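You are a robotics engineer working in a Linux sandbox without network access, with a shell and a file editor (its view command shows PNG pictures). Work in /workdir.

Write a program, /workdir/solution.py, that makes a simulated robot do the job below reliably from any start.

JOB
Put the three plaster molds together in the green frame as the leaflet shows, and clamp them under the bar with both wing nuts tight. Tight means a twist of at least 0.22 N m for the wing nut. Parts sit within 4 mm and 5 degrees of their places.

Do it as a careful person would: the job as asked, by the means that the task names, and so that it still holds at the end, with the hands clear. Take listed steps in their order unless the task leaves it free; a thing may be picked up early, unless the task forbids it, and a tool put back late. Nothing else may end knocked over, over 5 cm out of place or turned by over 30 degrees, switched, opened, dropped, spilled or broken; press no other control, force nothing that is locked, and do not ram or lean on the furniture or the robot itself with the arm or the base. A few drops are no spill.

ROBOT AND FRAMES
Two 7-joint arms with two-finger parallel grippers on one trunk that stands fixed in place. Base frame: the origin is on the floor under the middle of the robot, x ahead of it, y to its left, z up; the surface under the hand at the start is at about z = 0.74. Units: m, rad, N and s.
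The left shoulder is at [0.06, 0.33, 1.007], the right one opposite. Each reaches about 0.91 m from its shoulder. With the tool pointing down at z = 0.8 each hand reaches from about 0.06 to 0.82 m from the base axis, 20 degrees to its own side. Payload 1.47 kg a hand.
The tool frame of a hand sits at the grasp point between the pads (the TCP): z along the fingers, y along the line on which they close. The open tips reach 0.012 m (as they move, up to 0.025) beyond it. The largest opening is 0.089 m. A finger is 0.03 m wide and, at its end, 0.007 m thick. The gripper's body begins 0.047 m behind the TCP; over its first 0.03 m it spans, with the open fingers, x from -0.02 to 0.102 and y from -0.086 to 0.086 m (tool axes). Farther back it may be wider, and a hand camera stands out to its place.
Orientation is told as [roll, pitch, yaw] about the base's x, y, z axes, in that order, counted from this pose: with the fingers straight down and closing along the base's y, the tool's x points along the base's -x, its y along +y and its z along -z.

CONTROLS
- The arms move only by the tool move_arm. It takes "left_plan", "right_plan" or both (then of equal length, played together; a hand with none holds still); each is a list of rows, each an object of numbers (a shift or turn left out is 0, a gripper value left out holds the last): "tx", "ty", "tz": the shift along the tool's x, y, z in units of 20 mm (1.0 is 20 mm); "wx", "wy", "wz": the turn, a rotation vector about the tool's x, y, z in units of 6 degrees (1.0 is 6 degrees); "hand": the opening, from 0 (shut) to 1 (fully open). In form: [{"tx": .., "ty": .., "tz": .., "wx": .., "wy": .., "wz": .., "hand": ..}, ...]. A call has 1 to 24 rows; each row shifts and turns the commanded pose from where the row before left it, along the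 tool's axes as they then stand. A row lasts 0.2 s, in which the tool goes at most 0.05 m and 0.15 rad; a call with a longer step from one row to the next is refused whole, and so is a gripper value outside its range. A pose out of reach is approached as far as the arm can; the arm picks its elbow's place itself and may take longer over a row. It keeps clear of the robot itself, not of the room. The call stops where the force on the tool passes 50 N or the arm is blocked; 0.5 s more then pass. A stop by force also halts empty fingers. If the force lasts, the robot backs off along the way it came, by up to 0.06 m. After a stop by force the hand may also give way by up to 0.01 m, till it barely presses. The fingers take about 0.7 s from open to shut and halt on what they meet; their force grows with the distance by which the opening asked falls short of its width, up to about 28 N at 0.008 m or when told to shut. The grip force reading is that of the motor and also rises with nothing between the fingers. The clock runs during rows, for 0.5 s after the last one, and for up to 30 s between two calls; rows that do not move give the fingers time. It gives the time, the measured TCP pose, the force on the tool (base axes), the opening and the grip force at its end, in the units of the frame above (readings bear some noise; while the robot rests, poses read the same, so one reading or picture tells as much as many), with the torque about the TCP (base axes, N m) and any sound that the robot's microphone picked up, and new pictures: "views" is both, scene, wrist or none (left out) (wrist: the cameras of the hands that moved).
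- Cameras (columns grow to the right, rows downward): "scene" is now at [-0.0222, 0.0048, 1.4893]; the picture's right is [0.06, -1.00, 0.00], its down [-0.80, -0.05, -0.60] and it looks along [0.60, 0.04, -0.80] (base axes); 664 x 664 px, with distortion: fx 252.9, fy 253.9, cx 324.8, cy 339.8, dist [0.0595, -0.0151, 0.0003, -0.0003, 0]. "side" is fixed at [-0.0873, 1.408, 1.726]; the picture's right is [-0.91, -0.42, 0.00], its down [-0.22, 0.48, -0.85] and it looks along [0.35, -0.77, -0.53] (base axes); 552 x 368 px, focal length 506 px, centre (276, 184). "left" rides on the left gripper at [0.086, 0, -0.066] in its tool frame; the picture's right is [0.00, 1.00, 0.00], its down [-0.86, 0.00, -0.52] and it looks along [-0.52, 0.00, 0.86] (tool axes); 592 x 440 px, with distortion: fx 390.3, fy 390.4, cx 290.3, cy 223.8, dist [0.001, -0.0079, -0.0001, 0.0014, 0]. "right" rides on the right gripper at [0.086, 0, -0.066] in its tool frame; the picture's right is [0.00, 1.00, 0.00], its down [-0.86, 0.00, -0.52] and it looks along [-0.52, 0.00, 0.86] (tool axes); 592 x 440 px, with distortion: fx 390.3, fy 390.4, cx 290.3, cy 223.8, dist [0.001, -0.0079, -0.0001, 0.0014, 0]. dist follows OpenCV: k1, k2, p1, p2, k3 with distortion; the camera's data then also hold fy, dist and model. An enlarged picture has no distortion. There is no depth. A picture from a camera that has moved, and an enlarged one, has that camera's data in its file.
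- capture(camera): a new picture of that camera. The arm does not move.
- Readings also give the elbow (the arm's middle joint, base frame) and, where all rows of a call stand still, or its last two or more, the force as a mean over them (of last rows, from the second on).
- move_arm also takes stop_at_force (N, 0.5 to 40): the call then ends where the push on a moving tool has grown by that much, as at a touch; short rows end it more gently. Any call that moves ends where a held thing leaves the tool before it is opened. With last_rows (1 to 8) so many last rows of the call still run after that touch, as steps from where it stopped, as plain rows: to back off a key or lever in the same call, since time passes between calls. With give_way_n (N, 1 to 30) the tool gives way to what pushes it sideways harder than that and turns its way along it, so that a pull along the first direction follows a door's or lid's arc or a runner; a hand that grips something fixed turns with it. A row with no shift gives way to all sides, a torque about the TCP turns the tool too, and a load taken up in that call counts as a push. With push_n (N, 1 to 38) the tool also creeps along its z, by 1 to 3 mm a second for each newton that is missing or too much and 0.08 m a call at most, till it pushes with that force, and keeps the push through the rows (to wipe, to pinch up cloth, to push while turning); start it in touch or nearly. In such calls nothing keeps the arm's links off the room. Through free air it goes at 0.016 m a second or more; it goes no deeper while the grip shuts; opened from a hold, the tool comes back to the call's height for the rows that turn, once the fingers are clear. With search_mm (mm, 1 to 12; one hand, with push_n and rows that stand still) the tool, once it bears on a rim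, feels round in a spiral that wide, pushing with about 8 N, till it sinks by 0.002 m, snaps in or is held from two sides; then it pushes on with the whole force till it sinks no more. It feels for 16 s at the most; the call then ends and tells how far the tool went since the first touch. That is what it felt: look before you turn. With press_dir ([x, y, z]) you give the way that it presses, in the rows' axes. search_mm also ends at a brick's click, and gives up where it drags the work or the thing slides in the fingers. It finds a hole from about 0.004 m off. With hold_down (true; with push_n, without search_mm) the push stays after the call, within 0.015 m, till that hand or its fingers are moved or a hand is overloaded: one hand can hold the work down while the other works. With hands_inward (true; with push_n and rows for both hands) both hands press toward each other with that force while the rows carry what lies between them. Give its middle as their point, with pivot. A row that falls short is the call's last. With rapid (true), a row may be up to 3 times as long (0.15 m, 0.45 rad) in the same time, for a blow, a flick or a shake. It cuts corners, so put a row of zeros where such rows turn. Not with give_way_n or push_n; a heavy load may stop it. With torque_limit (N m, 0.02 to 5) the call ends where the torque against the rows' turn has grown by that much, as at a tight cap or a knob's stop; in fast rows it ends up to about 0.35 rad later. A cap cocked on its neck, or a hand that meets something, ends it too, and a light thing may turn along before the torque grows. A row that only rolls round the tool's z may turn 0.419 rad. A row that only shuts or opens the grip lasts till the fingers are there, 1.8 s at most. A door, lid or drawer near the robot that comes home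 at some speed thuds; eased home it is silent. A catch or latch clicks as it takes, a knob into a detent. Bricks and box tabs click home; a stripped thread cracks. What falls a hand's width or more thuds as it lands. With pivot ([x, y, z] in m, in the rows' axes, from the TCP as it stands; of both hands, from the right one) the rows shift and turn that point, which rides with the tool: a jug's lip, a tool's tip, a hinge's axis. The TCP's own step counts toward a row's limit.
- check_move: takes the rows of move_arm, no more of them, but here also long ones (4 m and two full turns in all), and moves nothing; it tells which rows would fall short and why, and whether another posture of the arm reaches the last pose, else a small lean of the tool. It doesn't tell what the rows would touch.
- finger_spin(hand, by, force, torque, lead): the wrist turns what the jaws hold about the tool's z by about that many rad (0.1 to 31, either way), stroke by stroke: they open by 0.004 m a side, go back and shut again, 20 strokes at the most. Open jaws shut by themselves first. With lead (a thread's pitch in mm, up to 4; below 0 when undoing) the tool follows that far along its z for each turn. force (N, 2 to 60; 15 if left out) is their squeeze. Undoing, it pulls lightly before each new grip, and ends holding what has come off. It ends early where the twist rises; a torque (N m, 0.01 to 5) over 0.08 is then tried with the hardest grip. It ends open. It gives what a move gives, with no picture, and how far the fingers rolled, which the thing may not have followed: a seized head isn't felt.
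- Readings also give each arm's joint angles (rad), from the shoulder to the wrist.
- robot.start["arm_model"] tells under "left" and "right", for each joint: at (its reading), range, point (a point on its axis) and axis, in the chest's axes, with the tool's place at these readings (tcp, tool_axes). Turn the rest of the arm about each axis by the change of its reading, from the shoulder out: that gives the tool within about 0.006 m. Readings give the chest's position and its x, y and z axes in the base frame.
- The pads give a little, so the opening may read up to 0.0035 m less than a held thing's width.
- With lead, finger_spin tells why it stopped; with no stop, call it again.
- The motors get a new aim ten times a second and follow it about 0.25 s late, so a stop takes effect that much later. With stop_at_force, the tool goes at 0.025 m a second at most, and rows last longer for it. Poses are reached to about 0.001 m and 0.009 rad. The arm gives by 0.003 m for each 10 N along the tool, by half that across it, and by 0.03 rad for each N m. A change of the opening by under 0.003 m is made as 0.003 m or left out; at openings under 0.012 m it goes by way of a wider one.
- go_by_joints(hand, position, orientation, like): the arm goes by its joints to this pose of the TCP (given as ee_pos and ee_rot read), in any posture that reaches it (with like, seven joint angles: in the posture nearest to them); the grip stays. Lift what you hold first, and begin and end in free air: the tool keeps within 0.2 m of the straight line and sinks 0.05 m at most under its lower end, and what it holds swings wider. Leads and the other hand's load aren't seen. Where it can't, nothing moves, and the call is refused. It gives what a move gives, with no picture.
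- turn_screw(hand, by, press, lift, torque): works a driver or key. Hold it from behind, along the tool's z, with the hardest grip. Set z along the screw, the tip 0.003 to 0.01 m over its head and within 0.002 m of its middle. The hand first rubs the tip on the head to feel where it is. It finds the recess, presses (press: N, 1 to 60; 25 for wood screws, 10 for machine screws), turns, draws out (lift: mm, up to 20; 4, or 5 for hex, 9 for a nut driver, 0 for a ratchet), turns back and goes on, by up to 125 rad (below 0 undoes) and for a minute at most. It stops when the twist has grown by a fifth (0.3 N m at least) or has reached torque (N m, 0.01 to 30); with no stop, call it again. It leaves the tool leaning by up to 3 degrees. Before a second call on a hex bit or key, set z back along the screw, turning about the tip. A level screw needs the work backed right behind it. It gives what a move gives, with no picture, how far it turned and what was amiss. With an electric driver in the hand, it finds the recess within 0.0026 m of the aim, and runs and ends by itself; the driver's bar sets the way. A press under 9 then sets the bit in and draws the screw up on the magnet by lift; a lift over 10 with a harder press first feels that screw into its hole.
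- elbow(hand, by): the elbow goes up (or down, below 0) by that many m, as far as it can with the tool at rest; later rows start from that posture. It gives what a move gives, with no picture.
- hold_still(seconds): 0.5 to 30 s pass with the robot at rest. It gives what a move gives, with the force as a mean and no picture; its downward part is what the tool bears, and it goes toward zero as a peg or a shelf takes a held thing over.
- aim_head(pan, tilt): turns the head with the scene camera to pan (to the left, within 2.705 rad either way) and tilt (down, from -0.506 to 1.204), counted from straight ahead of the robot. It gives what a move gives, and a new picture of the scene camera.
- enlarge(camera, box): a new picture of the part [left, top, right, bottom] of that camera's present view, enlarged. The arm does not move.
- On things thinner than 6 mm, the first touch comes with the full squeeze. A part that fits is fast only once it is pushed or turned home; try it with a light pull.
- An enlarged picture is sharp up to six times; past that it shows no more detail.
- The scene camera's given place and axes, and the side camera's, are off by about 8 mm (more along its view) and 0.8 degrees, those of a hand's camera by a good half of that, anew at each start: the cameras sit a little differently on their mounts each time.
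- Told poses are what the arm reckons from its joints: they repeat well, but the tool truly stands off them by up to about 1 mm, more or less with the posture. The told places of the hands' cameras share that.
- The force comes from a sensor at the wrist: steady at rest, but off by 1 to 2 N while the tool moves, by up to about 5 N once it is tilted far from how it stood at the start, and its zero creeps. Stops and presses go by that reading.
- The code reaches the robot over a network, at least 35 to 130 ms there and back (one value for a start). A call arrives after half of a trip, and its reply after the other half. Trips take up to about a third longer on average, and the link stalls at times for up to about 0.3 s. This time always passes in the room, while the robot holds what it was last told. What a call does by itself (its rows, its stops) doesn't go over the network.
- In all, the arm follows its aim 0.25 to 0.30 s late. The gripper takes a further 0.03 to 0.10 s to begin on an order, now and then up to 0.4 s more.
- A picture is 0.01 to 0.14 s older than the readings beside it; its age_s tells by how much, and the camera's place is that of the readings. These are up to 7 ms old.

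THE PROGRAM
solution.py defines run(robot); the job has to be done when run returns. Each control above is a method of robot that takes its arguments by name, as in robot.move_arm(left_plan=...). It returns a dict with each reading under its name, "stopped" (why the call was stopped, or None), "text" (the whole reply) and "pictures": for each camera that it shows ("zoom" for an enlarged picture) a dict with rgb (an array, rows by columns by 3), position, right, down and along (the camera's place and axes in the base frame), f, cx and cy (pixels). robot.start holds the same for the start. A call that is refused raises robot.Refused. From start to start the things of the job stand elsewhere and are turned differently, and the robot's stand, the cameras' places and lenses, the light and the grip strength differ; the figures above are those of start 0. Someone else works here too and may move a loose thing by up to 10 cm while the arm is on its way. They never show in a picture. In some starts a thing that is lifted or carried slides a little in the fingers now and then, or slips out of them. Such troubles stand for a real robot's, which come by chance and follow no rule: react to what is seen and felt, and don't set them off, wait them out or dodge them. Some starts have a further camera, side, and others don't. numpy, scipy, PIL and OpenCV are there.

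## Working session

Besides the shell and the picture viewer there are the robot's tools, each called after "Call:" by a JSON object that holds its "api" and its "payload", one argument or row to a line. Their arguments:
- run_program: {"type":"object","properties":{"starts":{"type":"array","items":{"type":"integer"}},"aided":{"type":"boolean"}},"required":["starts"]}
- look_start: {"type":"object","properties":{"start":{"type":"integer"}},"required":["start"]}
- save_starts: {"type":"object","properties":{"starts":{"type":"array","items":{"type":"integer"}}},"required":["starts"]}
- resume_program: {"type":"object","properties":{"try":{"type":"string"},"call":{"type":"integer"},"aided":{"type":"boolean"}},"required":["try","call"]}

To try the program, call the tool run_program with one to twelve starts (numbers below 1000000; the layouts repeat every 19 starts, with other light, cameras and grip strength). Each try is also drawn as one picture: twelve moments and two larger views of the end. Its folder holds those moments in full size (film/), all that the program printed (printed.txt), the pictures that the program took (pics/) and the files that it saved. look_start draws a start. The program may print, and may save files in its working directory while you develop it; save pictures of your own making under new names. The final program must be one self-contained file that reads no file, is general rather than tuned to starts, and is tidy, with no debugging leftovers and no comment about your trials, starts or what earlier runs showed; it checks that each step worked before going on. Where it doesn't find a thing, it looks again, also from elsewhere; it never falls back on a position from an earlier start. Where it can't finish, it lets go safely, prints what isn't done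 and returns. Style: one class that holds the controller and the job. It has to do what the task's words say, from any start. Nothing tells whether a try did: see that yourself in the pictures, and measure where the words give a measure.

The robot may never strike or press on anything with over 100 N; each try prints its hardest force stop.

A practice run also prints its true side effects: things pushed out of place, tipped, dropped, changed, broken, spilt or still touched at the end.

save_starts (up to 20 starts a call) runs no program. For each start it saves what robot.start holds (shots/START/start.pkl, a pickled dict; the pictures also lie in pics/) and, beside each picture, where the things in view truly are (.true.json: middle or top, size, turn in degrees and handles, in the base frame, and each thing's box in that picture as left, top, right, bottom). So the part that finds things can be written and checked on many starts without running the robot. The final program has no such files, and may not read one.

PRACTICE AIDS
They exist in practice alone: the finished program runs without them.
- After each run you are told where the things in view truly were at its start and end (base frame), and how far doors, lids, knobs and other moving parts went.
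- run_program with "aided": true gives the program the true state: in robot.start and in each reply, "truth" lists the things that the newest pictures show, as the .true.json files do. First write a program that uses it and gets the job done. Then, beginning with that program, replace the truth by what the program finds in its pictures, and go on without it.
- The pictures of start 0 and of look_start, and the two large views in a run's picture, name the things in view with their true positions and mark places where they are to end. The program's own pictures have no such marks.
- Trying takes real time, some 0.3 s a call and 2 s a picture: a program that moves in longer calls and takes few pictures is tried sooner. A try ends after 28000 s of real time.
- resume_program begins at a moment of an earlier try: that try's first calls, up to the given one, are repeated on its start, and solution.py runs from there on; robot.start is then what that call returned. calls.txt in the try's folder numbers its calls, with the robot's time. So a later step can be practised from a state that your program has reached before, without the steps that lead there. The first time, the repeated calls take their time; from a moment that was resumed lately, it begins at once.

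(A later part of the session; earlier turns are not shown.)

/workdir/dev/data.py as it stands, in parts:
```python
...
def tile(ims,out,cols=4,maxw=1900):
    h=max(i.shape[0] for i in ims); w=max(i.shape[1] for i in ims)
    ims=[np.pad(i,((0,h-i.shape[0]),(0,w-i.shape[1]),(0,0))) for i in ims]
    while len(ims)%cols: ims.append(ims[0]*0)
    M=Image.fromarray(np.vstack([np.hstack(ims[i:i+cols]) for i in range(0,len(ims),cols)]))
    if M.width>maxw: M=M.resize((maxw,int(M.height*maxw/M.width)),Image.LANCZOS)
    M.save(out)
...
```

Call:
{"api": "run_program", "payload": {
  "starts": [124,125,126,127,128,129,130,131,132,133,134,135]
}}

```text
start 124: the program ran to its end; ended at 1352 s after 666 calls; force stops 0; side effects: none; picture: runs/044_start124/film.png
truly, at the start (base frame, m): mold foot middle [0.679, 0.306, 0.76], turned -98.0 degrees; mold half middle [0.586, 0.175, 0.785], turned 37.0 degrees; mold half middle [0.582, -0.279, 0.785], turned -149.0 degrees; mold collar middle [0.615, -0.385, 0.764], turned -90.0 degrees; mold foot middle [0.441, 0.31, 0.763], turned 52.0 degrees; mold half middle [0.483, 0.178, 0.785], turned -64.0 degrees; mold half middle [0.465, -0.285, 0.785], turned 30.0 degrees; mold collar middle [0.39, -0.485, 0.758], turned 9.0 degrees; mold foot middle [0.348, 0.318, 0.763], turned 172.0 degrees; mold half middle [0.377, 0.215, 0.785], turned -167.0 degrees; mold half middle [0.353, -0.26, 0.785], turned -35.0 degrees; mold collar middle [0.624, -0.482, 0.758], turned 18.0 degrees; clamp bar middle [0.44, -0.05, 0.761], turned -90.0 degrees; wing nut middle [0.364, 0.116, 0.759], turned 132.0 degrees; wing nut middle [0.342, -0.163, 0.757], turned -179.0 degrees; mold board middle [0.5, -0.05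, 0.746], turned -90.0 degrees
truly, at the end (base frame, m): mold foot middle [0.562, -0.139, 0.773], turned -90.0 degrees; mold half middle [0.542, -0.05, 0.812], turned 90.0 degrees; mold half middle [0.582, -0.138, 0.812], turned -90.0 degrees; mold collar middle [0.563, -0.138, 0.852], turned -90.0 degrees; mold foot middle [0.561, -0.05, 0.773], turned 90.0 degrees; mold half middle [0.581, 0.038, 0.812], turned -90.0 degrees; mold half middle [0.582, -0.049, 0.812], turned -90.0 degrees; mold collar middle [0.562, 0.038, 0.852], turned -90.0 degrees; mold foot middle [0.561, 0.037, 0.773], turned 90.0 degrees; mold half middle [0.541, 0.038, 0.812], turned 90.0 degrees; mold half middle [0.542, -0.138, 0.812], turned 90.0 degrees; mold collar middle [0.562, -0.049, 0.852], turned -90.0 degrees; clamp bar middle [0.562, -0.05, 0.873], turned -90.0 degrees; wing nut middle [0.56, 0.1, 0.894], turned 24.0 degrees; wing nut middle [0.561, -0.2, 0.894], turned 20.0 degrees
A collar wasn't gripped; trying anew.
A nut slipped out of the fingers.
The molds are together and clamped.

start 125: the program ran to its end; ended at 1381 s after 678 calls; force stops 0; side effects: none; picture: runs/044_start125/film.png
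truly, at the start (base frame, m): mold foot middle [0.515, 0.335, 0.763], turned -90.0 degrees; mold half middle [0.543, 0.219, 0.785], turned 142.0 degrees; mold half middle [0.551, -0.223, 0.785], turned 67.0 degrees; mold collar middle [0.538, -0.337, 0.764], turned 0.0 degrees; mold foot middle [0.4, 0.335, 0.763], turned -90.0 degrees; mold half middle [0.393, 0.242, 0.785], turned -154.0 degrees; mold half middle [0.433, -0.231, 0.785], turned -175.0 degrees; mold collar middle [0.385, -0.352, 0.764], turned 1.0 degrees; mold foot middle [0.266, 0.295, 0.763], turned -173.0 degrees; mold half middle [0.268, 0.193, 0.785], turned 71.0 degrees; mold half middle [0.3, -0.23, 0.785], turned 168.0 degrees; mold collar middle [0.303, -0.383, 0.764], turned 6.0 degrees; clamp bar middle [0.34, 0.0, 0.761], turned -90.0 degrees; wing nut middle [0.254, 0.075, 0.759], turned 43.0 degrees; wing nut middle [0.268, -0.088, 0.759], turned -136.0 degrees; mold frame middle [0.46, 0.0, 0.821], turned -90.0 degrees
truly, at the end (base frame, m): mold foot middle [0.461, -0.001, 0.773], turned -90.0 degrees; mold half middle [0.481, 0.0, 0.812], turned -90.0 degrees; mold half middle [0.481, 0.088, 0.812], turned -90.0 degrees; mold collar middle [0.461, -0.087, 0.852], turned -90.0 degrees; mold foot middle [0.461, 0.088, 0.773], turned -90.0 degrees; mold half middle [0.442, 0.088, 0.812], turned 90.0 degrees; mold half middle [0.481, -0.087, 0.812], turned -90.0 degrees; mold collar middle [0.462, 0.0, 0.852], turned 91.0 degrees; mold foot middle [0.46, -0.088, 0.773], turned 90.0 degrees; mold half middle [0.442, 0.0, 0.812], turned 90.0 degrees; mold half middle [0.44, -0.087, 0.812], turned 90.0 degrees; mold collar middle [0.461, 0.088, 0.852], turned -90.0 degrees;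 clamp bar middle [0.461, -0.001, 0.873], turned -90.0 degrees; wing nut middle [0.46, -0.15, 0.894], turned -153.0 degrees; wing nut middle [0.46, 0.15, 0.894], turned -167.0 degrees
A half isn't seen where it was; looking for it.
The molds are together and clamped.

start 126: the program ran to its end; ended at 1427 s after 701 calls; force stops 0; side effects: none; picture: runs/044_start126/film.png
truly, at the start (base frame, m): mold foot middle [0.582, 0.311, 0.76], turned 27.0 degrees; mold half middle [0.5, 0.185, 0.785], turned -37.0 degrees; mold half middle [0.523, -0.29, 0.785], turned 125.0 degrees; mold collar middle [0.531, -0.394, 0.764], turned 51.0 degrees; mold foot middle [0.479, 0.281, 0.763], turned 17.0 degrees; mold half middle [0.406, 0.173, 0.785], turned -176.0 degrees; mold half middle [0.424, -0.271, 0.785], turned 62.0 degrees; mold collar middle [0.4, -0.385, 0.764], turned -90.0 degrees; mold foot middle [0.255, 0.324, 0.763], turned -175.0 degrees; mold half middle [0.248, -0.016, 0.785], turned -141.0 degrees; mold half middle [0.241, -0.384, 0.785], turned -94.0 degrees; mold collar middle [0.352, -0.48, 0.758], turned -1.0 degrees; clamp bar middle [0.34, -0.05, 0.761], turned -90.0 degrees; wing nut middle [0.253, 0.105, 0.759], turned 17.0 degrees; wing nut middle [0.276, -0.263, 0.759], turned 35.0 degrees; mold frame middle [0.46, -0.05, 0.821], turned -90.0 degrees
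truly, at the end (base frame, m): mold foot middle [0.459, 0.038, 0.773], turned -90.0 degrees; mold half middle [0.479, 0.039, 0.812], turned -90.0 degrees; mold half middle [0.44, -0.137, 0.812], turned 90.0 degrees; mold collar middle [0.46, -0.137, 0.852], turned 90.0 degrees; mold foot middle [0.459, -0.051, 0.773], turned -90.0 degrees; mold half middle [0.48, -0.137, 0.812], turned -90.0 degrees; mold half middle [0.439, -0.051, 0.812], turned 91.0 degrees; mold collar middle [0.459, -0.051, 0.852], turned -89.0 degrees; mold foot middle [0.46, -0.138, 0.773], turned 90.0 degrees; mold half middle [0.479, -0.051, 0.812], turned -89.0 degrees; mold half middle [0.439, 0.038, 0.812], turned 90.0 degrees; mold collar middle [0.459, 0.039, 0.852], turned -90.0 degrees; clamp bar middle [0.459, -0.05, 0.873], turned 90.0 degrees; wing nut middle [0.458, 0.1, 0.894], turned -148.0 degrees; wing nut middle [0.46, -0.2, 0.894], turned 99.0 degrees
A foot slipped out of the fingers.
A nut slipped out of the fingers.
The molds are together and clamped.

start 127: the program ran to its end; ended at 1593 s after 748 calls; force stops 0; side effects: none; picture: runs/044_start127/film.png
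truly, at the start (base frame, m): mold foot middle [0.63, 0.321, 0.76], turned -148.0 degrees; mold half middle [0.593, 0.196, 0.785], turned -70.0 degrees; mold half middle [0.513, -0.288, 0.785], turned 76.0 degrees; mold collar middle [0.562, -0.419, 0.764], turned 79.0 degrees; mold foot middle [0.45, 0.285, 0.763], turned -90.0 degrees; mold half middle [0.449, 0.19, 0.785], turned -90.0 degrees; mold half middle [0.437, -0.292, 0.785], turned 147.0 degrees; mold collar middle [0.449, -0.418, 0.764], turned 128.0 degrees; mold foot middle [0.31, 0.3, 0.763], turned 154.0 degrees; mold half middle [0.315, 0.185, 0.785], turned -63.0 degrees; mold half middle [0.299, -0.305, 0.785], turned 26.0 degrees; mold collar middle [0.352, -0.445, 0.763], turned 1.0 degrees; clamp bar middle [0.39, -0.05, 0.761], turned -90.0 degrees; wing nut middle [0.292, -0.021, 0.759], turned 41.0 degrees; wing nut middle [0.328, -0.111, 0.759], turned -5.0 degrees; mold frame middle [0.51, -0.05, 0.821], turned -90.0 degrees
truly, at the end (base frame, m): mold foot middle [0.51, 0.038, 0.773], turned 90.0 degrees; mold half middle [0.53, 0.038, 0.812], turned -90.0 degrees; mold half middle [0.49, -0.049, 0.812], turned 90.0 degrees; mold collar middle [0.51, -0.137, 0.852], turned 90.0 degrees; mold foot middle [0.51, -0.049, 0.773], turned -90.0 degrees; mold half middle [0.53, -0.05, 0.812], turned -90.0 degrees; mold half middle [0.53, -0.137, 0.812], turned -90.0 degrees; mold collar middle [0.51, -0.049, 0.852], turned 90.0 degrees; mold foot middle [0.51, -0.138, 0.773], turned -90.0 degrees; mold half middle [0.49, 0.038, 0.812], turned 90.0 degrees; mold half middle [0.49, -0.137, 0.812], turned 90.0 degrees; mold collar middle [0.51, 0.039, 0.852], turned 90.0 degrees; clamp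 bar middle [0.51, -0.05, 0.873], turned -90.0 degrees; wing nut middle [0.509, -0.2, 0.894], turned -155.0 degrees; wing nut middle [0.509, 0.1, 0.894], turned 32.0 degrees
A nut slipped out of the fingers.
The molds are together and clamped.

start 128: the program ran to its end; ended at 1270 s after 472 calls; force stops 0; side effects: none; picture: runs/044_start128/film.png
truly, at the start (base frame, m): mold foot middle [0.687, 0.377, 0.759], turned 155.0 degrees; mold half middle [0.624, 0.266, 0.785], turned 113.0 degrees; mold half middle [0.641, -0.166, 0.785], turned 86.0 degrees; mold collar middle [0.581, -0.272, 0.764], turned -180.0 degrees; mold foot middle [0.5, 0.385, 0.763], turned -90.0 degrees; mold half middle [0.499, 0.29, 0.785], turned -90.0 degrees; mold half middle [0.501, -0.19, 0.785], turned 90.0 degrees; mold collar middle [0.5, -0.285, 0.764], turned -90.0 degrees; mold foot middle [0.376, 0.432, 0.763], turned -91.0 degrees; mold half middle [0.386, 0.29, 0.785], turned 109.0 degrees; mold half middle [0.353, 0.078, 0.785], turned 20.0 degrees; mold collar middle [0.435, -0.372, 0.758], turned 73.0 degrees; clamp bar middle [0.44, 0.05, 0.761], turned -90.0 degrees; wing nut middle [0.342, 0.193, 0.759], turned 116.0 degrees; wing nut middle [0.439, -0.172, 0.759], turned -137.0 degrees; mold board middle [0.5, 0.05, 0.746], turned -90.0 degrees
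truly, at the end (base frame, m): mold foot middle [0.561, -0.037, 0.773], turned 90.0 degrees; mold half middle [0.541, 0.137, 0.812], turned 90.0 degrees; mold half middle [0.541, -0.038, 0.812], turned 90.0 degrees; mold collar middle [0.562, 0.05, 0.853], turned 90.0 degrees; mold foot middle [0.561, 0.05, 0.773], turned -90.0 degrees; mold half middle [0.581, 0.137, 0.812], turned -90.0 degrees; mold half middle [0.581, -0.037, 0.812], turned -90.0 degrees; mold collar middle [0.498, -0.285, 0.764], turned -89.0 degrees; mold foot middle [0.561, 0.138, 0.773], turned -90.0 degrees; mold half middle [0.541, 0.05, 0.812], turned 90.0 degrees; mold half middle [0.581, 0.05, 0.812], turned -90.0 degrees; mold collar middle [0.561, -0.038, 0.853], turned 90.0 degrees; clamp bar middle [0.44, 0.05, 0.761], turned -90.0 degrees; wing nut middle [0.342, 0.193, 0.759], turned 116.0 degrees; wing nut middle [0.439, -0.172, 0.759], turned -137.0 degrees
A collar wasn't gripped; trying anew.
A collar wasn't gripped; trying anew.
A collar wasn't gripped; trying anew.
A collar wasn't gripped; trying anew.
A collar wasn't gripped; trying anew.
A collar wasn't gripped; trying anew.
A collar wasn't gripped; trying anew.
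A collar wasn't gripped; trying anew.
A collar wasn't gripped; trying anew.
A collar wasn't gripped; trying anew.
A collar wasn't gripped; trying anew.
A collar wasn't gripped; trying anew.
A collar wasn't gripped; trying anew.
Stopped, as no way was found to go on with the collars. Not done: collars, bar, wing nuts, tightening.

start 129: the program ran to its end; ended at 1381 s after 665 calls; force stops 0; side effects: none; picture: runs/044_start129/film.png
truly, at the start (base frame, m): mold foot middle [0.515, 0.385, 0.763], turned -90.0 degrees; mold half middle [0.498, 0.278, 0.785], turned -48.0 degrees; mold half middle [0.53, -0.188, 0.785], turned 69.0 degrees; mold collar middle [0.513, -0.3, 0.764], turned -102.0 degrees; mold foot middle [0.4, 0.385, 0.763], turned -90.0 degrees; mold half middle [0.394, 0.274, 0.785], turned -70.0 degrees; mold half middle [0.422, -0.172, 0.785], turned 169.0 degrees; mold collar middle [0.396, -0.362, 0.76], turned -33.0 degrees; mold foot middle [0.26, 0.453, 0.76], turned 68.0 degrees; mold half middle [0.29, 0.336, 0.785], turned -10.0 degrees; mold half middle [0.26, -0.125, 0.785], turned -93.0 degrees; mold collar middle [0.291, -0.382, 0.758], turned 3.0 degrees; clamp bar middle [0.34, 0.05, 0.761], turned -90.0 degrees; wing nut middle [0.272, 0.02, 0.759], turned 80.0 degrees; wing nut middle [0.259, -0.273, 0.759], turned 103.0 degrees; mold leaflet middle [0.716, 0.051, 0.873], turned -94.0 degrees
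truly, at the end (base frame, m): mold foot middle [0.46, 0.05, 0.773], turned -90.0 degrees; mold half middle [0.48, 0.138, 0.812], turned -90.0 degrees; mold half middle [0.481, 0.05, 0.812], turned -90.0 degrees; mold collar middle [0.46, -0.037, 0.852], turned -89.0 degrees; mold foot middle [0.46, 0.138, 0.773], turned -90.0 degrees; mold half middle [0.44, -0.038, 0.812], turned 91.0 degrees; mold half middle [0.48, -0.037, 0.812], turned -89.0 degrees; mold collar middle [0.461, 0.05, 0.852], turned -90.0 degrees; mold foot middle [0.46, -0.037, 0.773], turned 90.0 degrees; mold half middle [0.44, 0.138, 0.812], turned 90.0 degrees; mold half middle [0.441, 0.05, 0.812], turned 90.0 degrees; mold collar middle [0.46, 0.138, 0.852], turned -90.0 degrees; clamp bar middle [0.459, 0.051, 0.873], turned -90.0 degrees; wing nut middle [0.46, -0.099, 0.894], turned -126.0 degrees; wing nut middle [0.459, 0.201, 0.894], turned 120.0 degrees
The molds are together and clamped.

start 130: the program ran to its end; ended at 1581 s after 716 calls; force stops 0; side effects: none; picture: runs/044_start130/film.png
truly, at the start (base frame, m): mold foot middle [0.565, 0.335, 0.763], turned -90.0 degrees; mold half middle [0.688, 0.28, 0.762], turned -69.0 degrees; mold half middle [0.515, -0.214, 0.785], turned -11.0 degrees; mold collar middle [0.548, -0.371, 0.764], turned 156.0 degrees; mold foot middle [0.45, 0.335, 0.763], turned -90.0 degrees; mold half middle [0.479, 0.219, 0.785], turned 88.0 degrees; mold half middle [0.451, -0.24, 0.785], turned 90.0 degrees; mold collar middle [0.395, -0.428, 0.759], turned 133.0 degrees; mold foot middle [0.335, 0.38, 0.763], turned 0.0 degrees; mold half middle [0.356, 0.239, 0.785], turned 63.0 degrees; mold half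 middle [0.299, -0.131, 0.785], turned 19.0 degrees; mold collar middle [0.335, -0.335, 0.764], turned -90.0 degrees; clamp bar middle [0.39, 0.0, 0.761], turned -90.0 degrees; wing nut middle [0.331, 0.147, 0.759], turned -22.0 degrees; wing nut middle [0.305, -0.002, 0.759], turned 131.0 degrees; mold frame middle [0.51, 0.0, 0.821], turned -90.0 degrees
truly, at the end (base frame, m): mold foot middle [0.511, -0.001, 0.773], turned -90.0 degrees; mold half middle [0.491, 0.087, 0.812], turned 89.0 degrees; mold half middle [0.491, -0.089, 0.812], turned 90.0 degrees; mold collar middle [0.511, -0.089, 0.852], turned -90.0 degrees; mold foot middle [0.511, 0.088, 0.773], turned -90.0 degrees; mold half middle [0.531, -0.001, 0.812], turned -90.0 degrees; mold half middle [0.531, 0.087, 0.812], turned -91.0 degrees; mold collar middle [0.512, -0.001, 0.852], turned 90.0 degrees; mold foot middle [0.51, -0.089, 0.773], turned 90.0 degrees; mold half middle [0.492, -0.001, 0.812], turned 90.0 degrees; mold half middle [0.531, -0.089, 0.812], turned -90.0 degrees; mold collar middle [0.51, 0.088, 0.852], turned 90.0 degrees; clamp bar middle [0.51, -0.001, 0.873], turned -90.0 degrees; wing nut middle [0.511, 0.15, 0.894], turned -162.0 degrees; wing nut middle [0.51, -0.15, 0.894], turned -96.0 degrees
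A nut slipped out of the fingers.
The molds are together and clamped.

start 131: the program ran to its end; ended at 1424 s after 669 calls; force stops 0; side effects: none; picture: runs/044_start131/film.png
truly, at the start (base frame, m): mold foot middle [0.565, 0.335, 0.763], turned -90.0 degrees; mold half middle [0.549, 0.24, 0.785], turned -90.0 degrees; mold half middle [0.589, -0.212, 0.785], turned 28.0 degrees; mold collar middle [0.348, -0.307, 0.764], turned 98.0 degrees; mold foot middle [0.45, 0.335, 0.763], turned -90.0 degrees; mold half middle [0.382, 0.258, 0.785], turned -75.0 degrees; mold half middle [0.451, -0.24, 0.785], turned 90.0 degrees; mold collar middle [0.45, -0.335, 0.764], turned -90.0 degrees; mold foot middle [0.332, 0.366, 0.763], turned 95.0 degrees; mold half middle [0.295, 0.229, 0.785], turned 171.0 degrees; mold half middle [0.277, -0.442, 0.761], turned -25.0 degrees; mold collar middle [0.436, -0.425, 0.758], turned -75.0 degrees; clamp bar middle [0.39, 0.0, 0.761], turned -90.0 degrees; wing nut middle [0.32, 0.11, 0.763], turned -90.0 degrees; wing nut middle [0.36, -0.227, 0.759], turned -59.0 degrees; mold frame middle [0.51, 0.0, 0.821], turned -90.0 degrees
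truly, at the end (base frame, m): mold foot middle [0.511, 0.0, 0.773], turned -90.0 degrees; mold half middle [0.532, 0.088, 0.812], turned -90.0 degrees; mold half middle [0.532, 0.001, 0.812], turned -90.0 degrees; mold collar middle [0.512, 0.088, 0.852], turned 90.0 degrees; mold foot middle [0.512, 0.088, 0.773], turned -90.0 degrees; mold half middle [0.531, -0.088, 0.812], turned -90.0 degrees; mold half middle [0.491, -0.088, 0.812], turned 90.0 degrees; mold collar middle [0.511, -0.088, 0.852], turned -90.0 degrees; mold foot middle [0.511, -0.088, 0.773], turned -90.0 degrees; mold half middle [0.492, 0.088, 0.812], turned 90.0 degrees; mold half middle [0.492, 0.001, 0.812], turned 90.0 degrees; mold collar middle [0.512, 0.001, 0.852], turned 90.0 degrees; clamp bar middle [0.512, -0.001, 0.873], turned -90.0 degrees; wing nut middle [0.511, -0.15, 0.894], turned -108.0 degrees; wing nut middle [0.511, 0.15, 0.894], turned 30.0 degrees
A half isn't seen where it was; looking for it.
The molds are together and clamped.

start 132: the program ran to its end; ended at 1422 s after 671 calls; force stops 0; side effects: none; picture: runs/044_start132/film.png
truly, at the start (base frame, m): mold foot middle [0.679, 0.332, 0.76], turned -89.0 degrees; mold half middle [0.697, 0.26, 0.773], turned -6.0 degrees; mold half middle [0.717, -0.264, 0.773], turned 102.0 degrees; mold collar middle [0.391, -0.433, 0.752], turned 91.0 degrees; mold foot middle [0.5, 0.335, 0.763], turned -90.0 degrees; mold half middle [0.472, 0.246, 0.785], turned -89.0 degrees; mold half middle [0.369, -0.19, 0.785], turned 120.0 degrees; mold collar middle [0.403, -0.288, 0.764], turned 91.0 degrees; mold foot middle [0.362, 0.366, 0.763], turned 0.0 degrees; mold half middle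 [0.351, 0.248, 0.785], turned -176.0 degrees; mold half middle [0.366, -0.106, 0.785], turned 61.0 degrees; mold collar middle [0.632, -0.302, 0.764], turned -166.0 degrees; clamp bar middle [0.44, 0.0, 0.761], turned -90.0 degrees; wing nut middle [0.361, 0.133, 0.759], turned -10.0 degrees; wing nut middle [0.348, 0.037, 0.759], turned -23.0 degrees; mold board middle [0.5, 0.0, 0.746], turned -90.0 degrees
truly, at the end (base frame, m): mold foot middle [0.56, -0.088, 0.773], turned -90.0 degrees; mold half middle [0.54, 0.087, 0.812], turned 90.0 degrees; mold half middle [0.54, -0.088, 0.812], turned 90.0 degrees; mold collar middle [0.559, 0.088, 0.852], turned -90.0 degrees; mold foot middle [0.56, 0.0, 0.773], turned -90.0 degrees; mold half middle [0.58, 0.088, 0.812], turned -90.0 degrees; mold half middle [0.58, -0.088, 0.812], turned -90.0 degrees; mold collar middle [0.561, 0.0, 0.852], turned 90.0 degrees; mold foot middle [0.56, 0.088, 0.773], turned 90.0 degrees; mold half middle [0.54, 0.0, 0.812], turned 90.0 degrees; mold half middle [0.58, 0.0, 0.812], turned -90.0 degrees; mold collar middle [0.56, -0.088, 0.852], turned -90.0 degrees; clamp bar middle [0.559, 0.0, 0.873], turned -90.0 degrees; wing nut middle [0.559, 0.15, 0.894], turned -153.0 degrees; wing nut middle [0.559, -0.15, 0.894], turned 72.0 degrees
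A foot wasn't gripped; trying anew.
The molds are together and clamped.

start 133: the program ran to its end; ended at 1227 s after 614 calls; force stops 0; side effects: none; picture: runs/044_start133/film.png
truly, at the start (base frame, m): mold foot middle [0.739, 0.375, 0.759], turned 30.0 degrees; mold half middle [0.649, 0.29, 0.785], turned -90.0 degrees; mold half middle [0.75, -0.23, 0.773], turned -66.0 degrees; mold collar middle [0.576, -0.374, 0.759], turned -175.0 degrees; mold foot middle [0.492, 0.284, 0.763], turned 29.0 degrees; mold half middle [0.579, 0.287, 0.785], turned -120.0 degrees; mold half middle [0.559, -0.169, 0.785], turned -31.0 degrees; mold collar middle [0.677, -0.349, 0.761], turned 90.0 degrees; mold foot middle [0.426, 0.423, 0.763], turned 14.0 degrees; mold half middle [0.399, 0.156, 0.785], turned -146.0 degrees; mold half middle [0.41, -0.177, 0.785], turned -123.0 degrees; mold collar middle [0.432, -0.351, 0.761], turned -96.0 degrees; clamp bar middle [0.49, 0.05, 0.761], turned -90.0 degrees; wing nut middle [0.363, 0.246, 0.751], turned 128.0 degrees; wing nut middle [0.42, -0.06, 0.763], turned -90.0 degrees; mold board middle [0.55, 0.05, 0.746], turned -90.0 degrees
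truly, at the end (base frame, m): mold foot middle [0.61, -0.037, 0.773], turned 90.0 degrees; mold half middle [0.632, 0.137, 0.812], turned -90.0 degrees; mold half middle [0.592, 0.137, 0.812], turned 90.0 degrees; mold collar middle [0.611, -0.036, 0.852], turned -90.0 degrees; mold foot middle [0.611, 0.05, 0.773], turned 90.0 degrees; mold half middle [0.632, 0.05, 0.812], turned -90.0 degrees; mold half middle [0.591, -0.037, 0.812], turned 90.0 degrees; mold collar middle [0.612, 0.138, 0.852], turned 90.0 degrees; mold foot middle [0.611, 0.138, 0.773], turned -90.0 degrees; mold half middle [0.592, 0.05, 0.812], turned 90.0 degrees; mold half middle [0.631, -0.037, 0.812], turned -90.0 degrees; mold collar middle [0.611, 0.051, 0.852], turned 90.0 degrees; clamp bar middle [0.612, 0.05, 0.873], turned -90.0 degrees; wing nut middle [0.611, 0.2, 0.894], turned -140.0 degrees; wing nut middle [0.61, -0.1, 0.894], turned 40.0 degrees
The molds are together and clamped.

start 134: the program ran to its end; ended at 1386 s after 643 calls; force stops 0; side effects: none; picture: runs/044_start134/film.png
truly, at the start (base frame, m): mold foot middle [0.565, 0.285, 0.763], turned -90.0 degrees; mold half middle [0.55, 0.194, 0.785], turned -131.0 degrees; mold half middle [0.643, -0.308, 0.773], turned 0.0 degrees; mold collar middle [0.591, -0.473, 0.759], turned -12.0 degrees; mold foot middle [0.45, 0.285, 0.763], turned -90.0 degrees; mold half middle [0.449, 0.19, 0.785], turned -90.0 degrees; mold half middle [0.43, -0.269, 0.785], turned -174.0 degrees; mold collar middle [0.485, -0.385, 0.764], turned -94.0 degrees; mold foot middle [0.321, 0.322, 0.763], turned -108.0 degrees; mold half middle [0.351, 0.205, 0.785], turned 99.0 degrees; mold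 half middle [0.295, -0.216, 0.785], turned -35.0 degrees; mold collar middle [0.38, -0.45, 0.762], turned 168.0 degrees; clamp bar middle [0.39, -0.05, 0.761], turned -90.0 degrees; wing nut middle [0.264, 0.167, 0.751], turned 113.0 degrees; wing nut middle [0.319, -0.079, 0.759], turned -172.0 degrees; mold frame middle [0.51, -0.05, 0.821], turned -90.0 degrees
truly, at the end (base frame, m): mold foot middle [0.51, -0.049, 0.773], turned -90.0 degrees; mold half middle [0.531, 0.039, 0.812], turned -90.0 degrees; mold half middle [0.49, -0.137, 0.812], turned 89.0 degrees; mold collar middle [0.511, -0.049, 0.852], turned -90.0 degrees; mold foot middle [0.511, 0.039, 0.773], turned -90.0 degrees; mold half middle [0.531, -0.049, 0.812], turned -90.0 degrees; mold half middle [0.53, -0.137, 0.812], turned -91.0 degrees; mold collar middle [0.51, -0.137, 0.852], turned -91.0 degrees; mold foot middle [0.51, -0.137, 0.773], turned 89.0 degrees; mold half middle [0.491, 0.039, 0.812], turned 90.0 degrees; mold half middle [0.491, -0.049, 0.812], turned 90.0 degrees; mold collar middle [0.511, 0.039, 0.852], turned 90.0 degrees; clamp bar middle [0.51, -0.05, 0.873], turned -90.0 degrees; wing nut middle [0.509, -0.199, 0.894], turned -112.0 degrees; wing nut middle [0.51, 0.101, 0.894], turned -151.0 degrees
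A collar wasn't gripped; trying anew.
The molds are together and clamped.

start 135: the program ran to its end; ended at 1378 s after 671 calls; force stops 0; side effects: none; picture: runs/044_start135/film.png
truly, at the start (base frame, m): mold foot middle [0.59, 0.358, 0.757], turned 178.0 degrees; mold half middle [0.476, 0.284, 0.785], turned 14.0 degrees; mold half middle [0.497, -0.18, 0.785], turned -175.0 degrees; mold collar middle [0.506, -0.36, 0.761], turned 160.0 degrees; mold foot middle [0.4, 0.385, 0.763], turned -90.0 degrees; mold half middle [0.39, 0.286, 0.785], turned 109.0 degrees; mold half middle [0.413, -0.19, 0.785], turned 102.0 degrees; mold collar middle [0.391, -0.367, 0.752], turned 90.0 degrees; mold foot middle [0.283, 0.354, 0.763], turned -111.0 degrees; mold half middle [0.264, 0.243, 0.785], turned -68.0 degrees; mold half middle [0.301, -0.19, 0.785], turned 90.0 degrees; mold collar middle [0.348, -0.282, 0.764], turned -115.0 degrees; clamp bar middle [0.34, 0.05, 0.761], turned -90.0 degrees; wing nut middle [0.237, -0.101, 0.757], turned -44.0 degrees; wing nut middle [0.277, 0.003, 0.759], turned 47.0 degrees; mold frame middle [0.46, 0.05, 0.821], turned -90.0 degrees
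truly, at the end (base frame, m): mold foot middle [0.461, 0.138, 0.773], turned -90.0 degrees; mold half middle [0.481, 0.139, 0.812], turned -90.0 degrees; mold half middle [0.482, -0.039, 0.812], turned -90.0 degrees; mold collar middle [0.462, -0.039, 0.852], turned -90.0 degrees; mold foot middle [0.461, 0.05, 0.773], turned -90.0 degrees; mold half middle [0.441, 0.138, 0.812], turned 90.0 degrees; mold half middle [0.482, 0.05, 0.812], turned -90.0 degrees; mold collar middle [0.46, 0.138, 0.852], turned -90.0 degrees; mold foot middle [0.462, -0.038, 0.773], turned 90.0 degrees; mold half middle [0.442, -0.039, 0.812], turned 90.0 degrees; mold half middle [0.442, 0.05, 0.812], turned 90.0 degrees; mold collar middle [0.462, 0.05, 0.852], turned -90.0 degrees; clamp bar middle [0.46, 0.051, 0.873], turned -90.0 degrees; wing nut middle [0.46, 0.2, 0.894], turned 41.0 degrees; wing nut middle [0.461, -0.1, 0.894], turned -96.0 degrees
The molds are together and clamped.
```

```bash
cd /workdir/runs/044_start128; ls; ls pics | grep png | tr '\n' ' '; echo; awk '$2>480' calls.txt | awk '{printf "%s:%s%s ", $1,$2,substr($4,1,1)}' | cut -c1-3500
```

```text
calls.txt
film
film.png
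pics
printed.txt
solution.py
000_left.png 000_right.png 000_scene.png 000_side.png 010_scene.png 015_left.png 018_left.png 020_left.png 023_left.png 025_left.png 028_left.png 035_right.png 038_right.png 040_right.png 043_right.png 045_right.png 048_right.png 054_right.png 056_right.png 059_right.png 065_right.png 067_right.png 070_right.png 075_right.png 078_right.png 080_right.png 085_right.png 087_right.png 091_right.png 096_left.png 103_left.png 109_left.png 113_left.png 119_left.png 127_left.png 130_left.png 137_left.png 143_left.png 147_left.png 153_left.png 162_left.png 169_right.png 175_right.png 183_right.png 190_left.png 197_left.png 207_left.png 210_left.png 216_left.png 219_left.png 225_left.png 231_right.png 238_right.png 240_right.png 246_right.png 252_left.png 258_left.png 260_left.png 266_left.png 272_right.png 278_right.png 285_right.png 289_scene.png 293_left.png 295_left.png 297_left.png 300_left.png 302_left.png 304_left.png 311_right.png 313_right.png 315_right.png 317_right.png 319_right.png 321_right.png 326_right.png 328_right.png 330_right.png 334_right.png 336_right.png 338_right.png 343_right.png 348_right.png 352_right.png 357_right.png 361_right.png 367_right.png 371_right.png 376_right.png 379_right.png 384_right.png 389_right.png 394_right.png 398_right.png 403_right.png 407_right.png 413_right.png 416_right.png 421_right.png 425_right.png 430_right.png 433_right.png 439_right.png 443_right.png 448_right.png 451_right.png 456_right.png 459_right.png 466_right.png 472_right.png 476_scene.png 480_left.png 482_left.png 484_left.png 486_left.png 488_left.png 490_left.png 496_right.png 498_right.png 500_right.png 503_right.png 506_right.png 508_right.png 512_right.png 514_right.png 516_right.png 
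144:481.3m 145:486.3m 146:486.6c 147:488.1m 148:490.8m 149:492.2m 150:493.3m 151:495.1m 152:497.2m 153:497.3c 154:501.7m 155:507.2m 156:510.2m 157:515.8m 158:519.8m 159:519.8c 160:523.6m 161:526.9m 162:528.5m 163:530.1m 164:535.7m 165:538.0m 166:538.1c 167:539.7m 168:540.7m 169:541.7m 170:544.4m 171:545.8m 172:546.9m 173:548.7m 174:551.1m 175:551.2c 176:554.9m 177:559.1m 178:559.1c 179:563.0m 180:566.3m 181:567.9m 182:569.4m 183:573.2m 184:573.3c 185:577.7m 186:577.7c 187:579.4m 188:582.0m 189:583.0m 190:584.9m 191:587.2m 192:587.3c 193:591.1m 194:596.9m 195:598.2e 196:603.9m 197:605.3m 198:605.4c 199:609.1m 200:612.3m 201:613.9m 202:615.5m 203:618.9m 204:618.9c 205:622.8m 206:622.8c 207:624.2m 208:626.7m 209:627.8m 210:629.6m 211:632.0m 212:632.0c 213:635.2m 214:640.8m 215:642.8m 216:646.7m 217:646.7c 218:650.5m 219:653.8m 220:655.4m 221:657.0m 222:661.3m 223:661.4c 224:665.9m 225:666.0c 226:667.9m 227:670.5m 228:671.6m 229:673.4m 230:675.6m 231:675.6c 232:678.4m 233:684.0m 234:685.8m 235:689.9m 236:689.9c 237:693.6m 238:696.9m 239:698.6m 240:700.2m 241:705.2m 242:705.2c 243:707.0m 244:709.8m 245:710.9m 246:712.7m 247:714.9m 248:714.9c 249:721.6m 250:723.6m 251:724.6e 252:725.7a 253:726.8m 254:732.5m 255:736.3m 256:736.4c 257:741.5m 258:741.5c 259:746.2m 260:746.2c 261:750.3m 262:751.6e 263:751.7c 264:756.1m 265:756.2c 266:759.4m 267:759.5c 268:760.8m 269:765.1m 270:766.2e 271:771.7m 272:773.3m 273:773.3c 274:778.5m 275:778.6c 276:783.0m 277:783.0c 278:787.0m 279:787.1c 280:791.5m 281:791.5c 282:794.8m 283:794.8c 284:825.6m 285:831.2m 286:833.8m 287:833.9c 288:838.9m 289:839.0c 290:844.0m 291:844.1c 292:846.4m 293:852.0m 294:855.2m 295:855.3c 296:860.3m 297:860.3c 298:865.4m 299:865.4c 300:868.5m 301:874.1m 302:876.7m 303:876.7c 304:880.4m 305:882.5m 306:884.5m 307:886.7m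 308:886.7c 309:887.9m 310:893.5m 311:895.3m 312:895.4c 313:899.0m 314:901.0m 315:903.0m 316:905.2m 317:905.2c 318:906.6m 319:912.2m 320:914.0m 321:914.0c 322:920.1m 323:923.2m 324:925.2m 325:927.6m 326:927.6c 327:929.0m 328:934.5m 329:936.5m 330:936.6c 331:940.7m 332:943.9m 333:945.9m 334:948.3m 335:948.3c 336:949.9m 337:953.6m 338:953.7c 339:957.6m 340:960.8m 341:962.8m 342:965.0m 343:965.1c 344:966.5m 345:972.0m 346:974.4m 347:974.5c 348:978.5m 349:981.6m 350:983.6m 351:985.8m 352:985.8c 353:987.1m 354:992.6m 355:994.4m 356:994.5c 357:998.2m 358:1001.4m 359:1003.4m 360:1005.6m 361:1005.6c 362:1007.0m 363:1012.6m 364:1014.4m 365:1014.5c 366:1018.2m 367:1021.2m 368:1023.2m 369:1025.4m 370:1025.5c 371:1026.9m 372:1029.7m 373:1029.8c 374:1033.8m 375:1036.8m 376:1038.8m 377:1040.9m 378:1041.0c 379:1042.3m 380:1047.9m 381:1049.7m 382:1049.8c 383:1053.8m 384:1056.9m 385:1059.0m 386:1061.1m 387:1061.2c 388:1062.5m 389:1066.2m 390:1066.3c 391:1070.3m 392:1073.4m 393:1075.4m 394:1077.5m 395:1077.6c 396:1079.1m 397:1084.7m 398:1086.5m 399:1086.5c 400:1092.6m 401:1095.8m 402:1097.8m 403:1100.2m 404:1100.2c 405:1101.6m 406:1104.4m 407:1104.5c 408:1108.0m 409:1111.0m 410:1113.0m 411:1115.2m 412:1115.2c 413:1116.8m 414:1121.0m 415:1121.0c 416:1124.7m 417:1127.9m 418:1129.5m 419:1131.1m 420:1135.8m 421:1135.9c 422:1137.2m 423:1140.0m 424:1141.5m 425:1143.3m 426:1145.5m 427:1145.6c 428:1152.3m 429:1155.3m 430:1156.8e 431:1157.8a 432:1158.7m 433:1164.3m 434:1167.5m 435:1167.5c 436:1172.6m 437:1172.6c 438:1177.2m 439:1177.2c 440:1181.1m 441:1181.1c 442:1185.5m 443:1185.6c 444:1188.9m 445:1188.9c 446:1189.8m 447:1194.3m 448:1195.4e 449:1200.9m 450:1202.7m 451:1202.8c 452:1208.0m 453:12
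```

View /workdir/runs/044_start128/film.png

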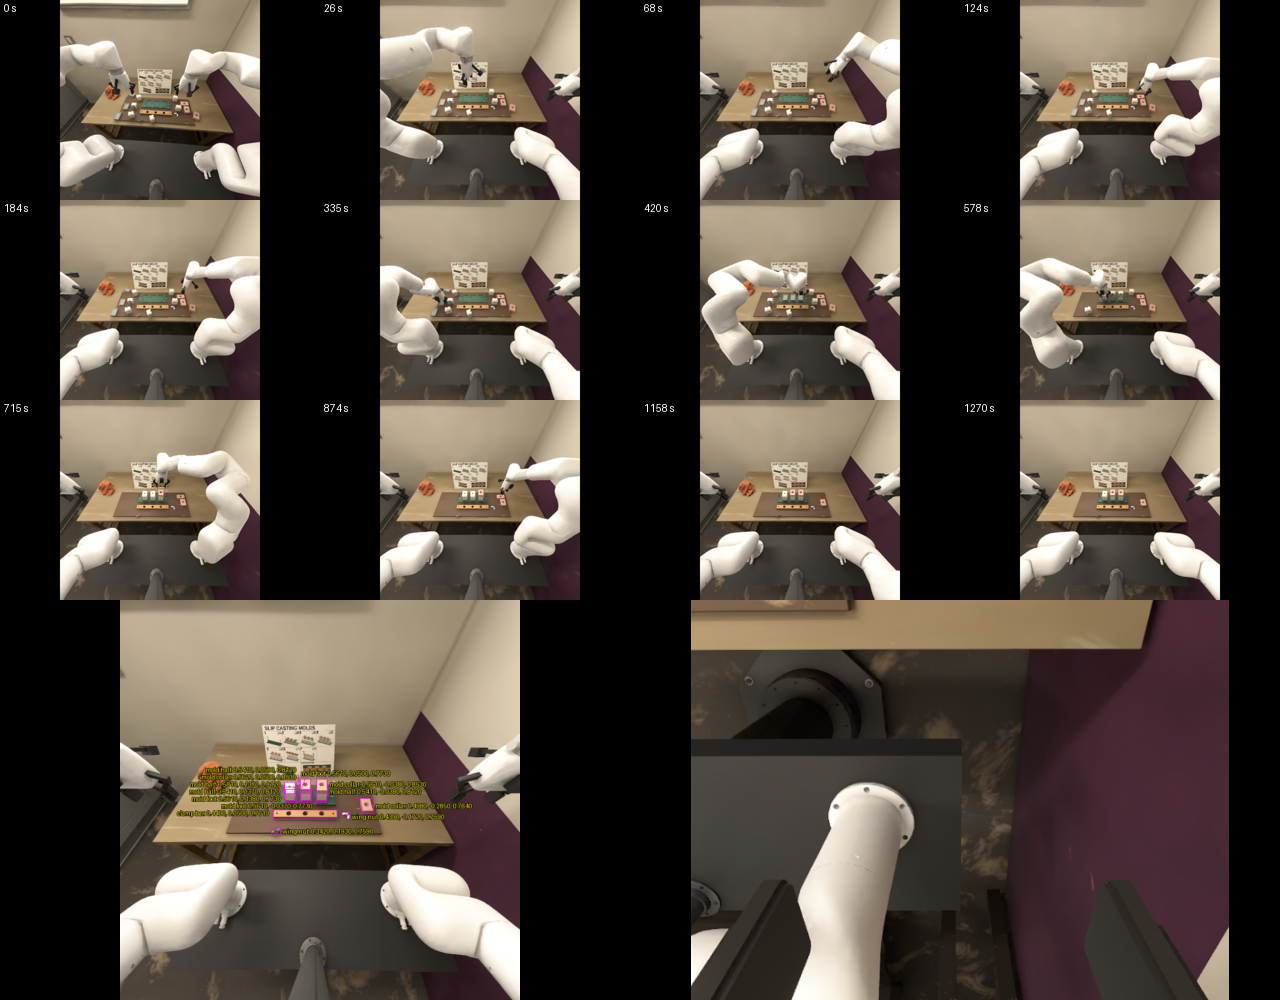

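```bash
cd /workdir/dev; ./py -c "
from data import *
r='/workdir/runs/044_start128/pics/%s_right.png'
tile([np.array(Image.open(r%n).convert('RGB')) for n in ('035','038','040','054','056','059','343','348','352','361','371','379')],'/tmp/m2.png',4)
"
```

```text
(no output)
```

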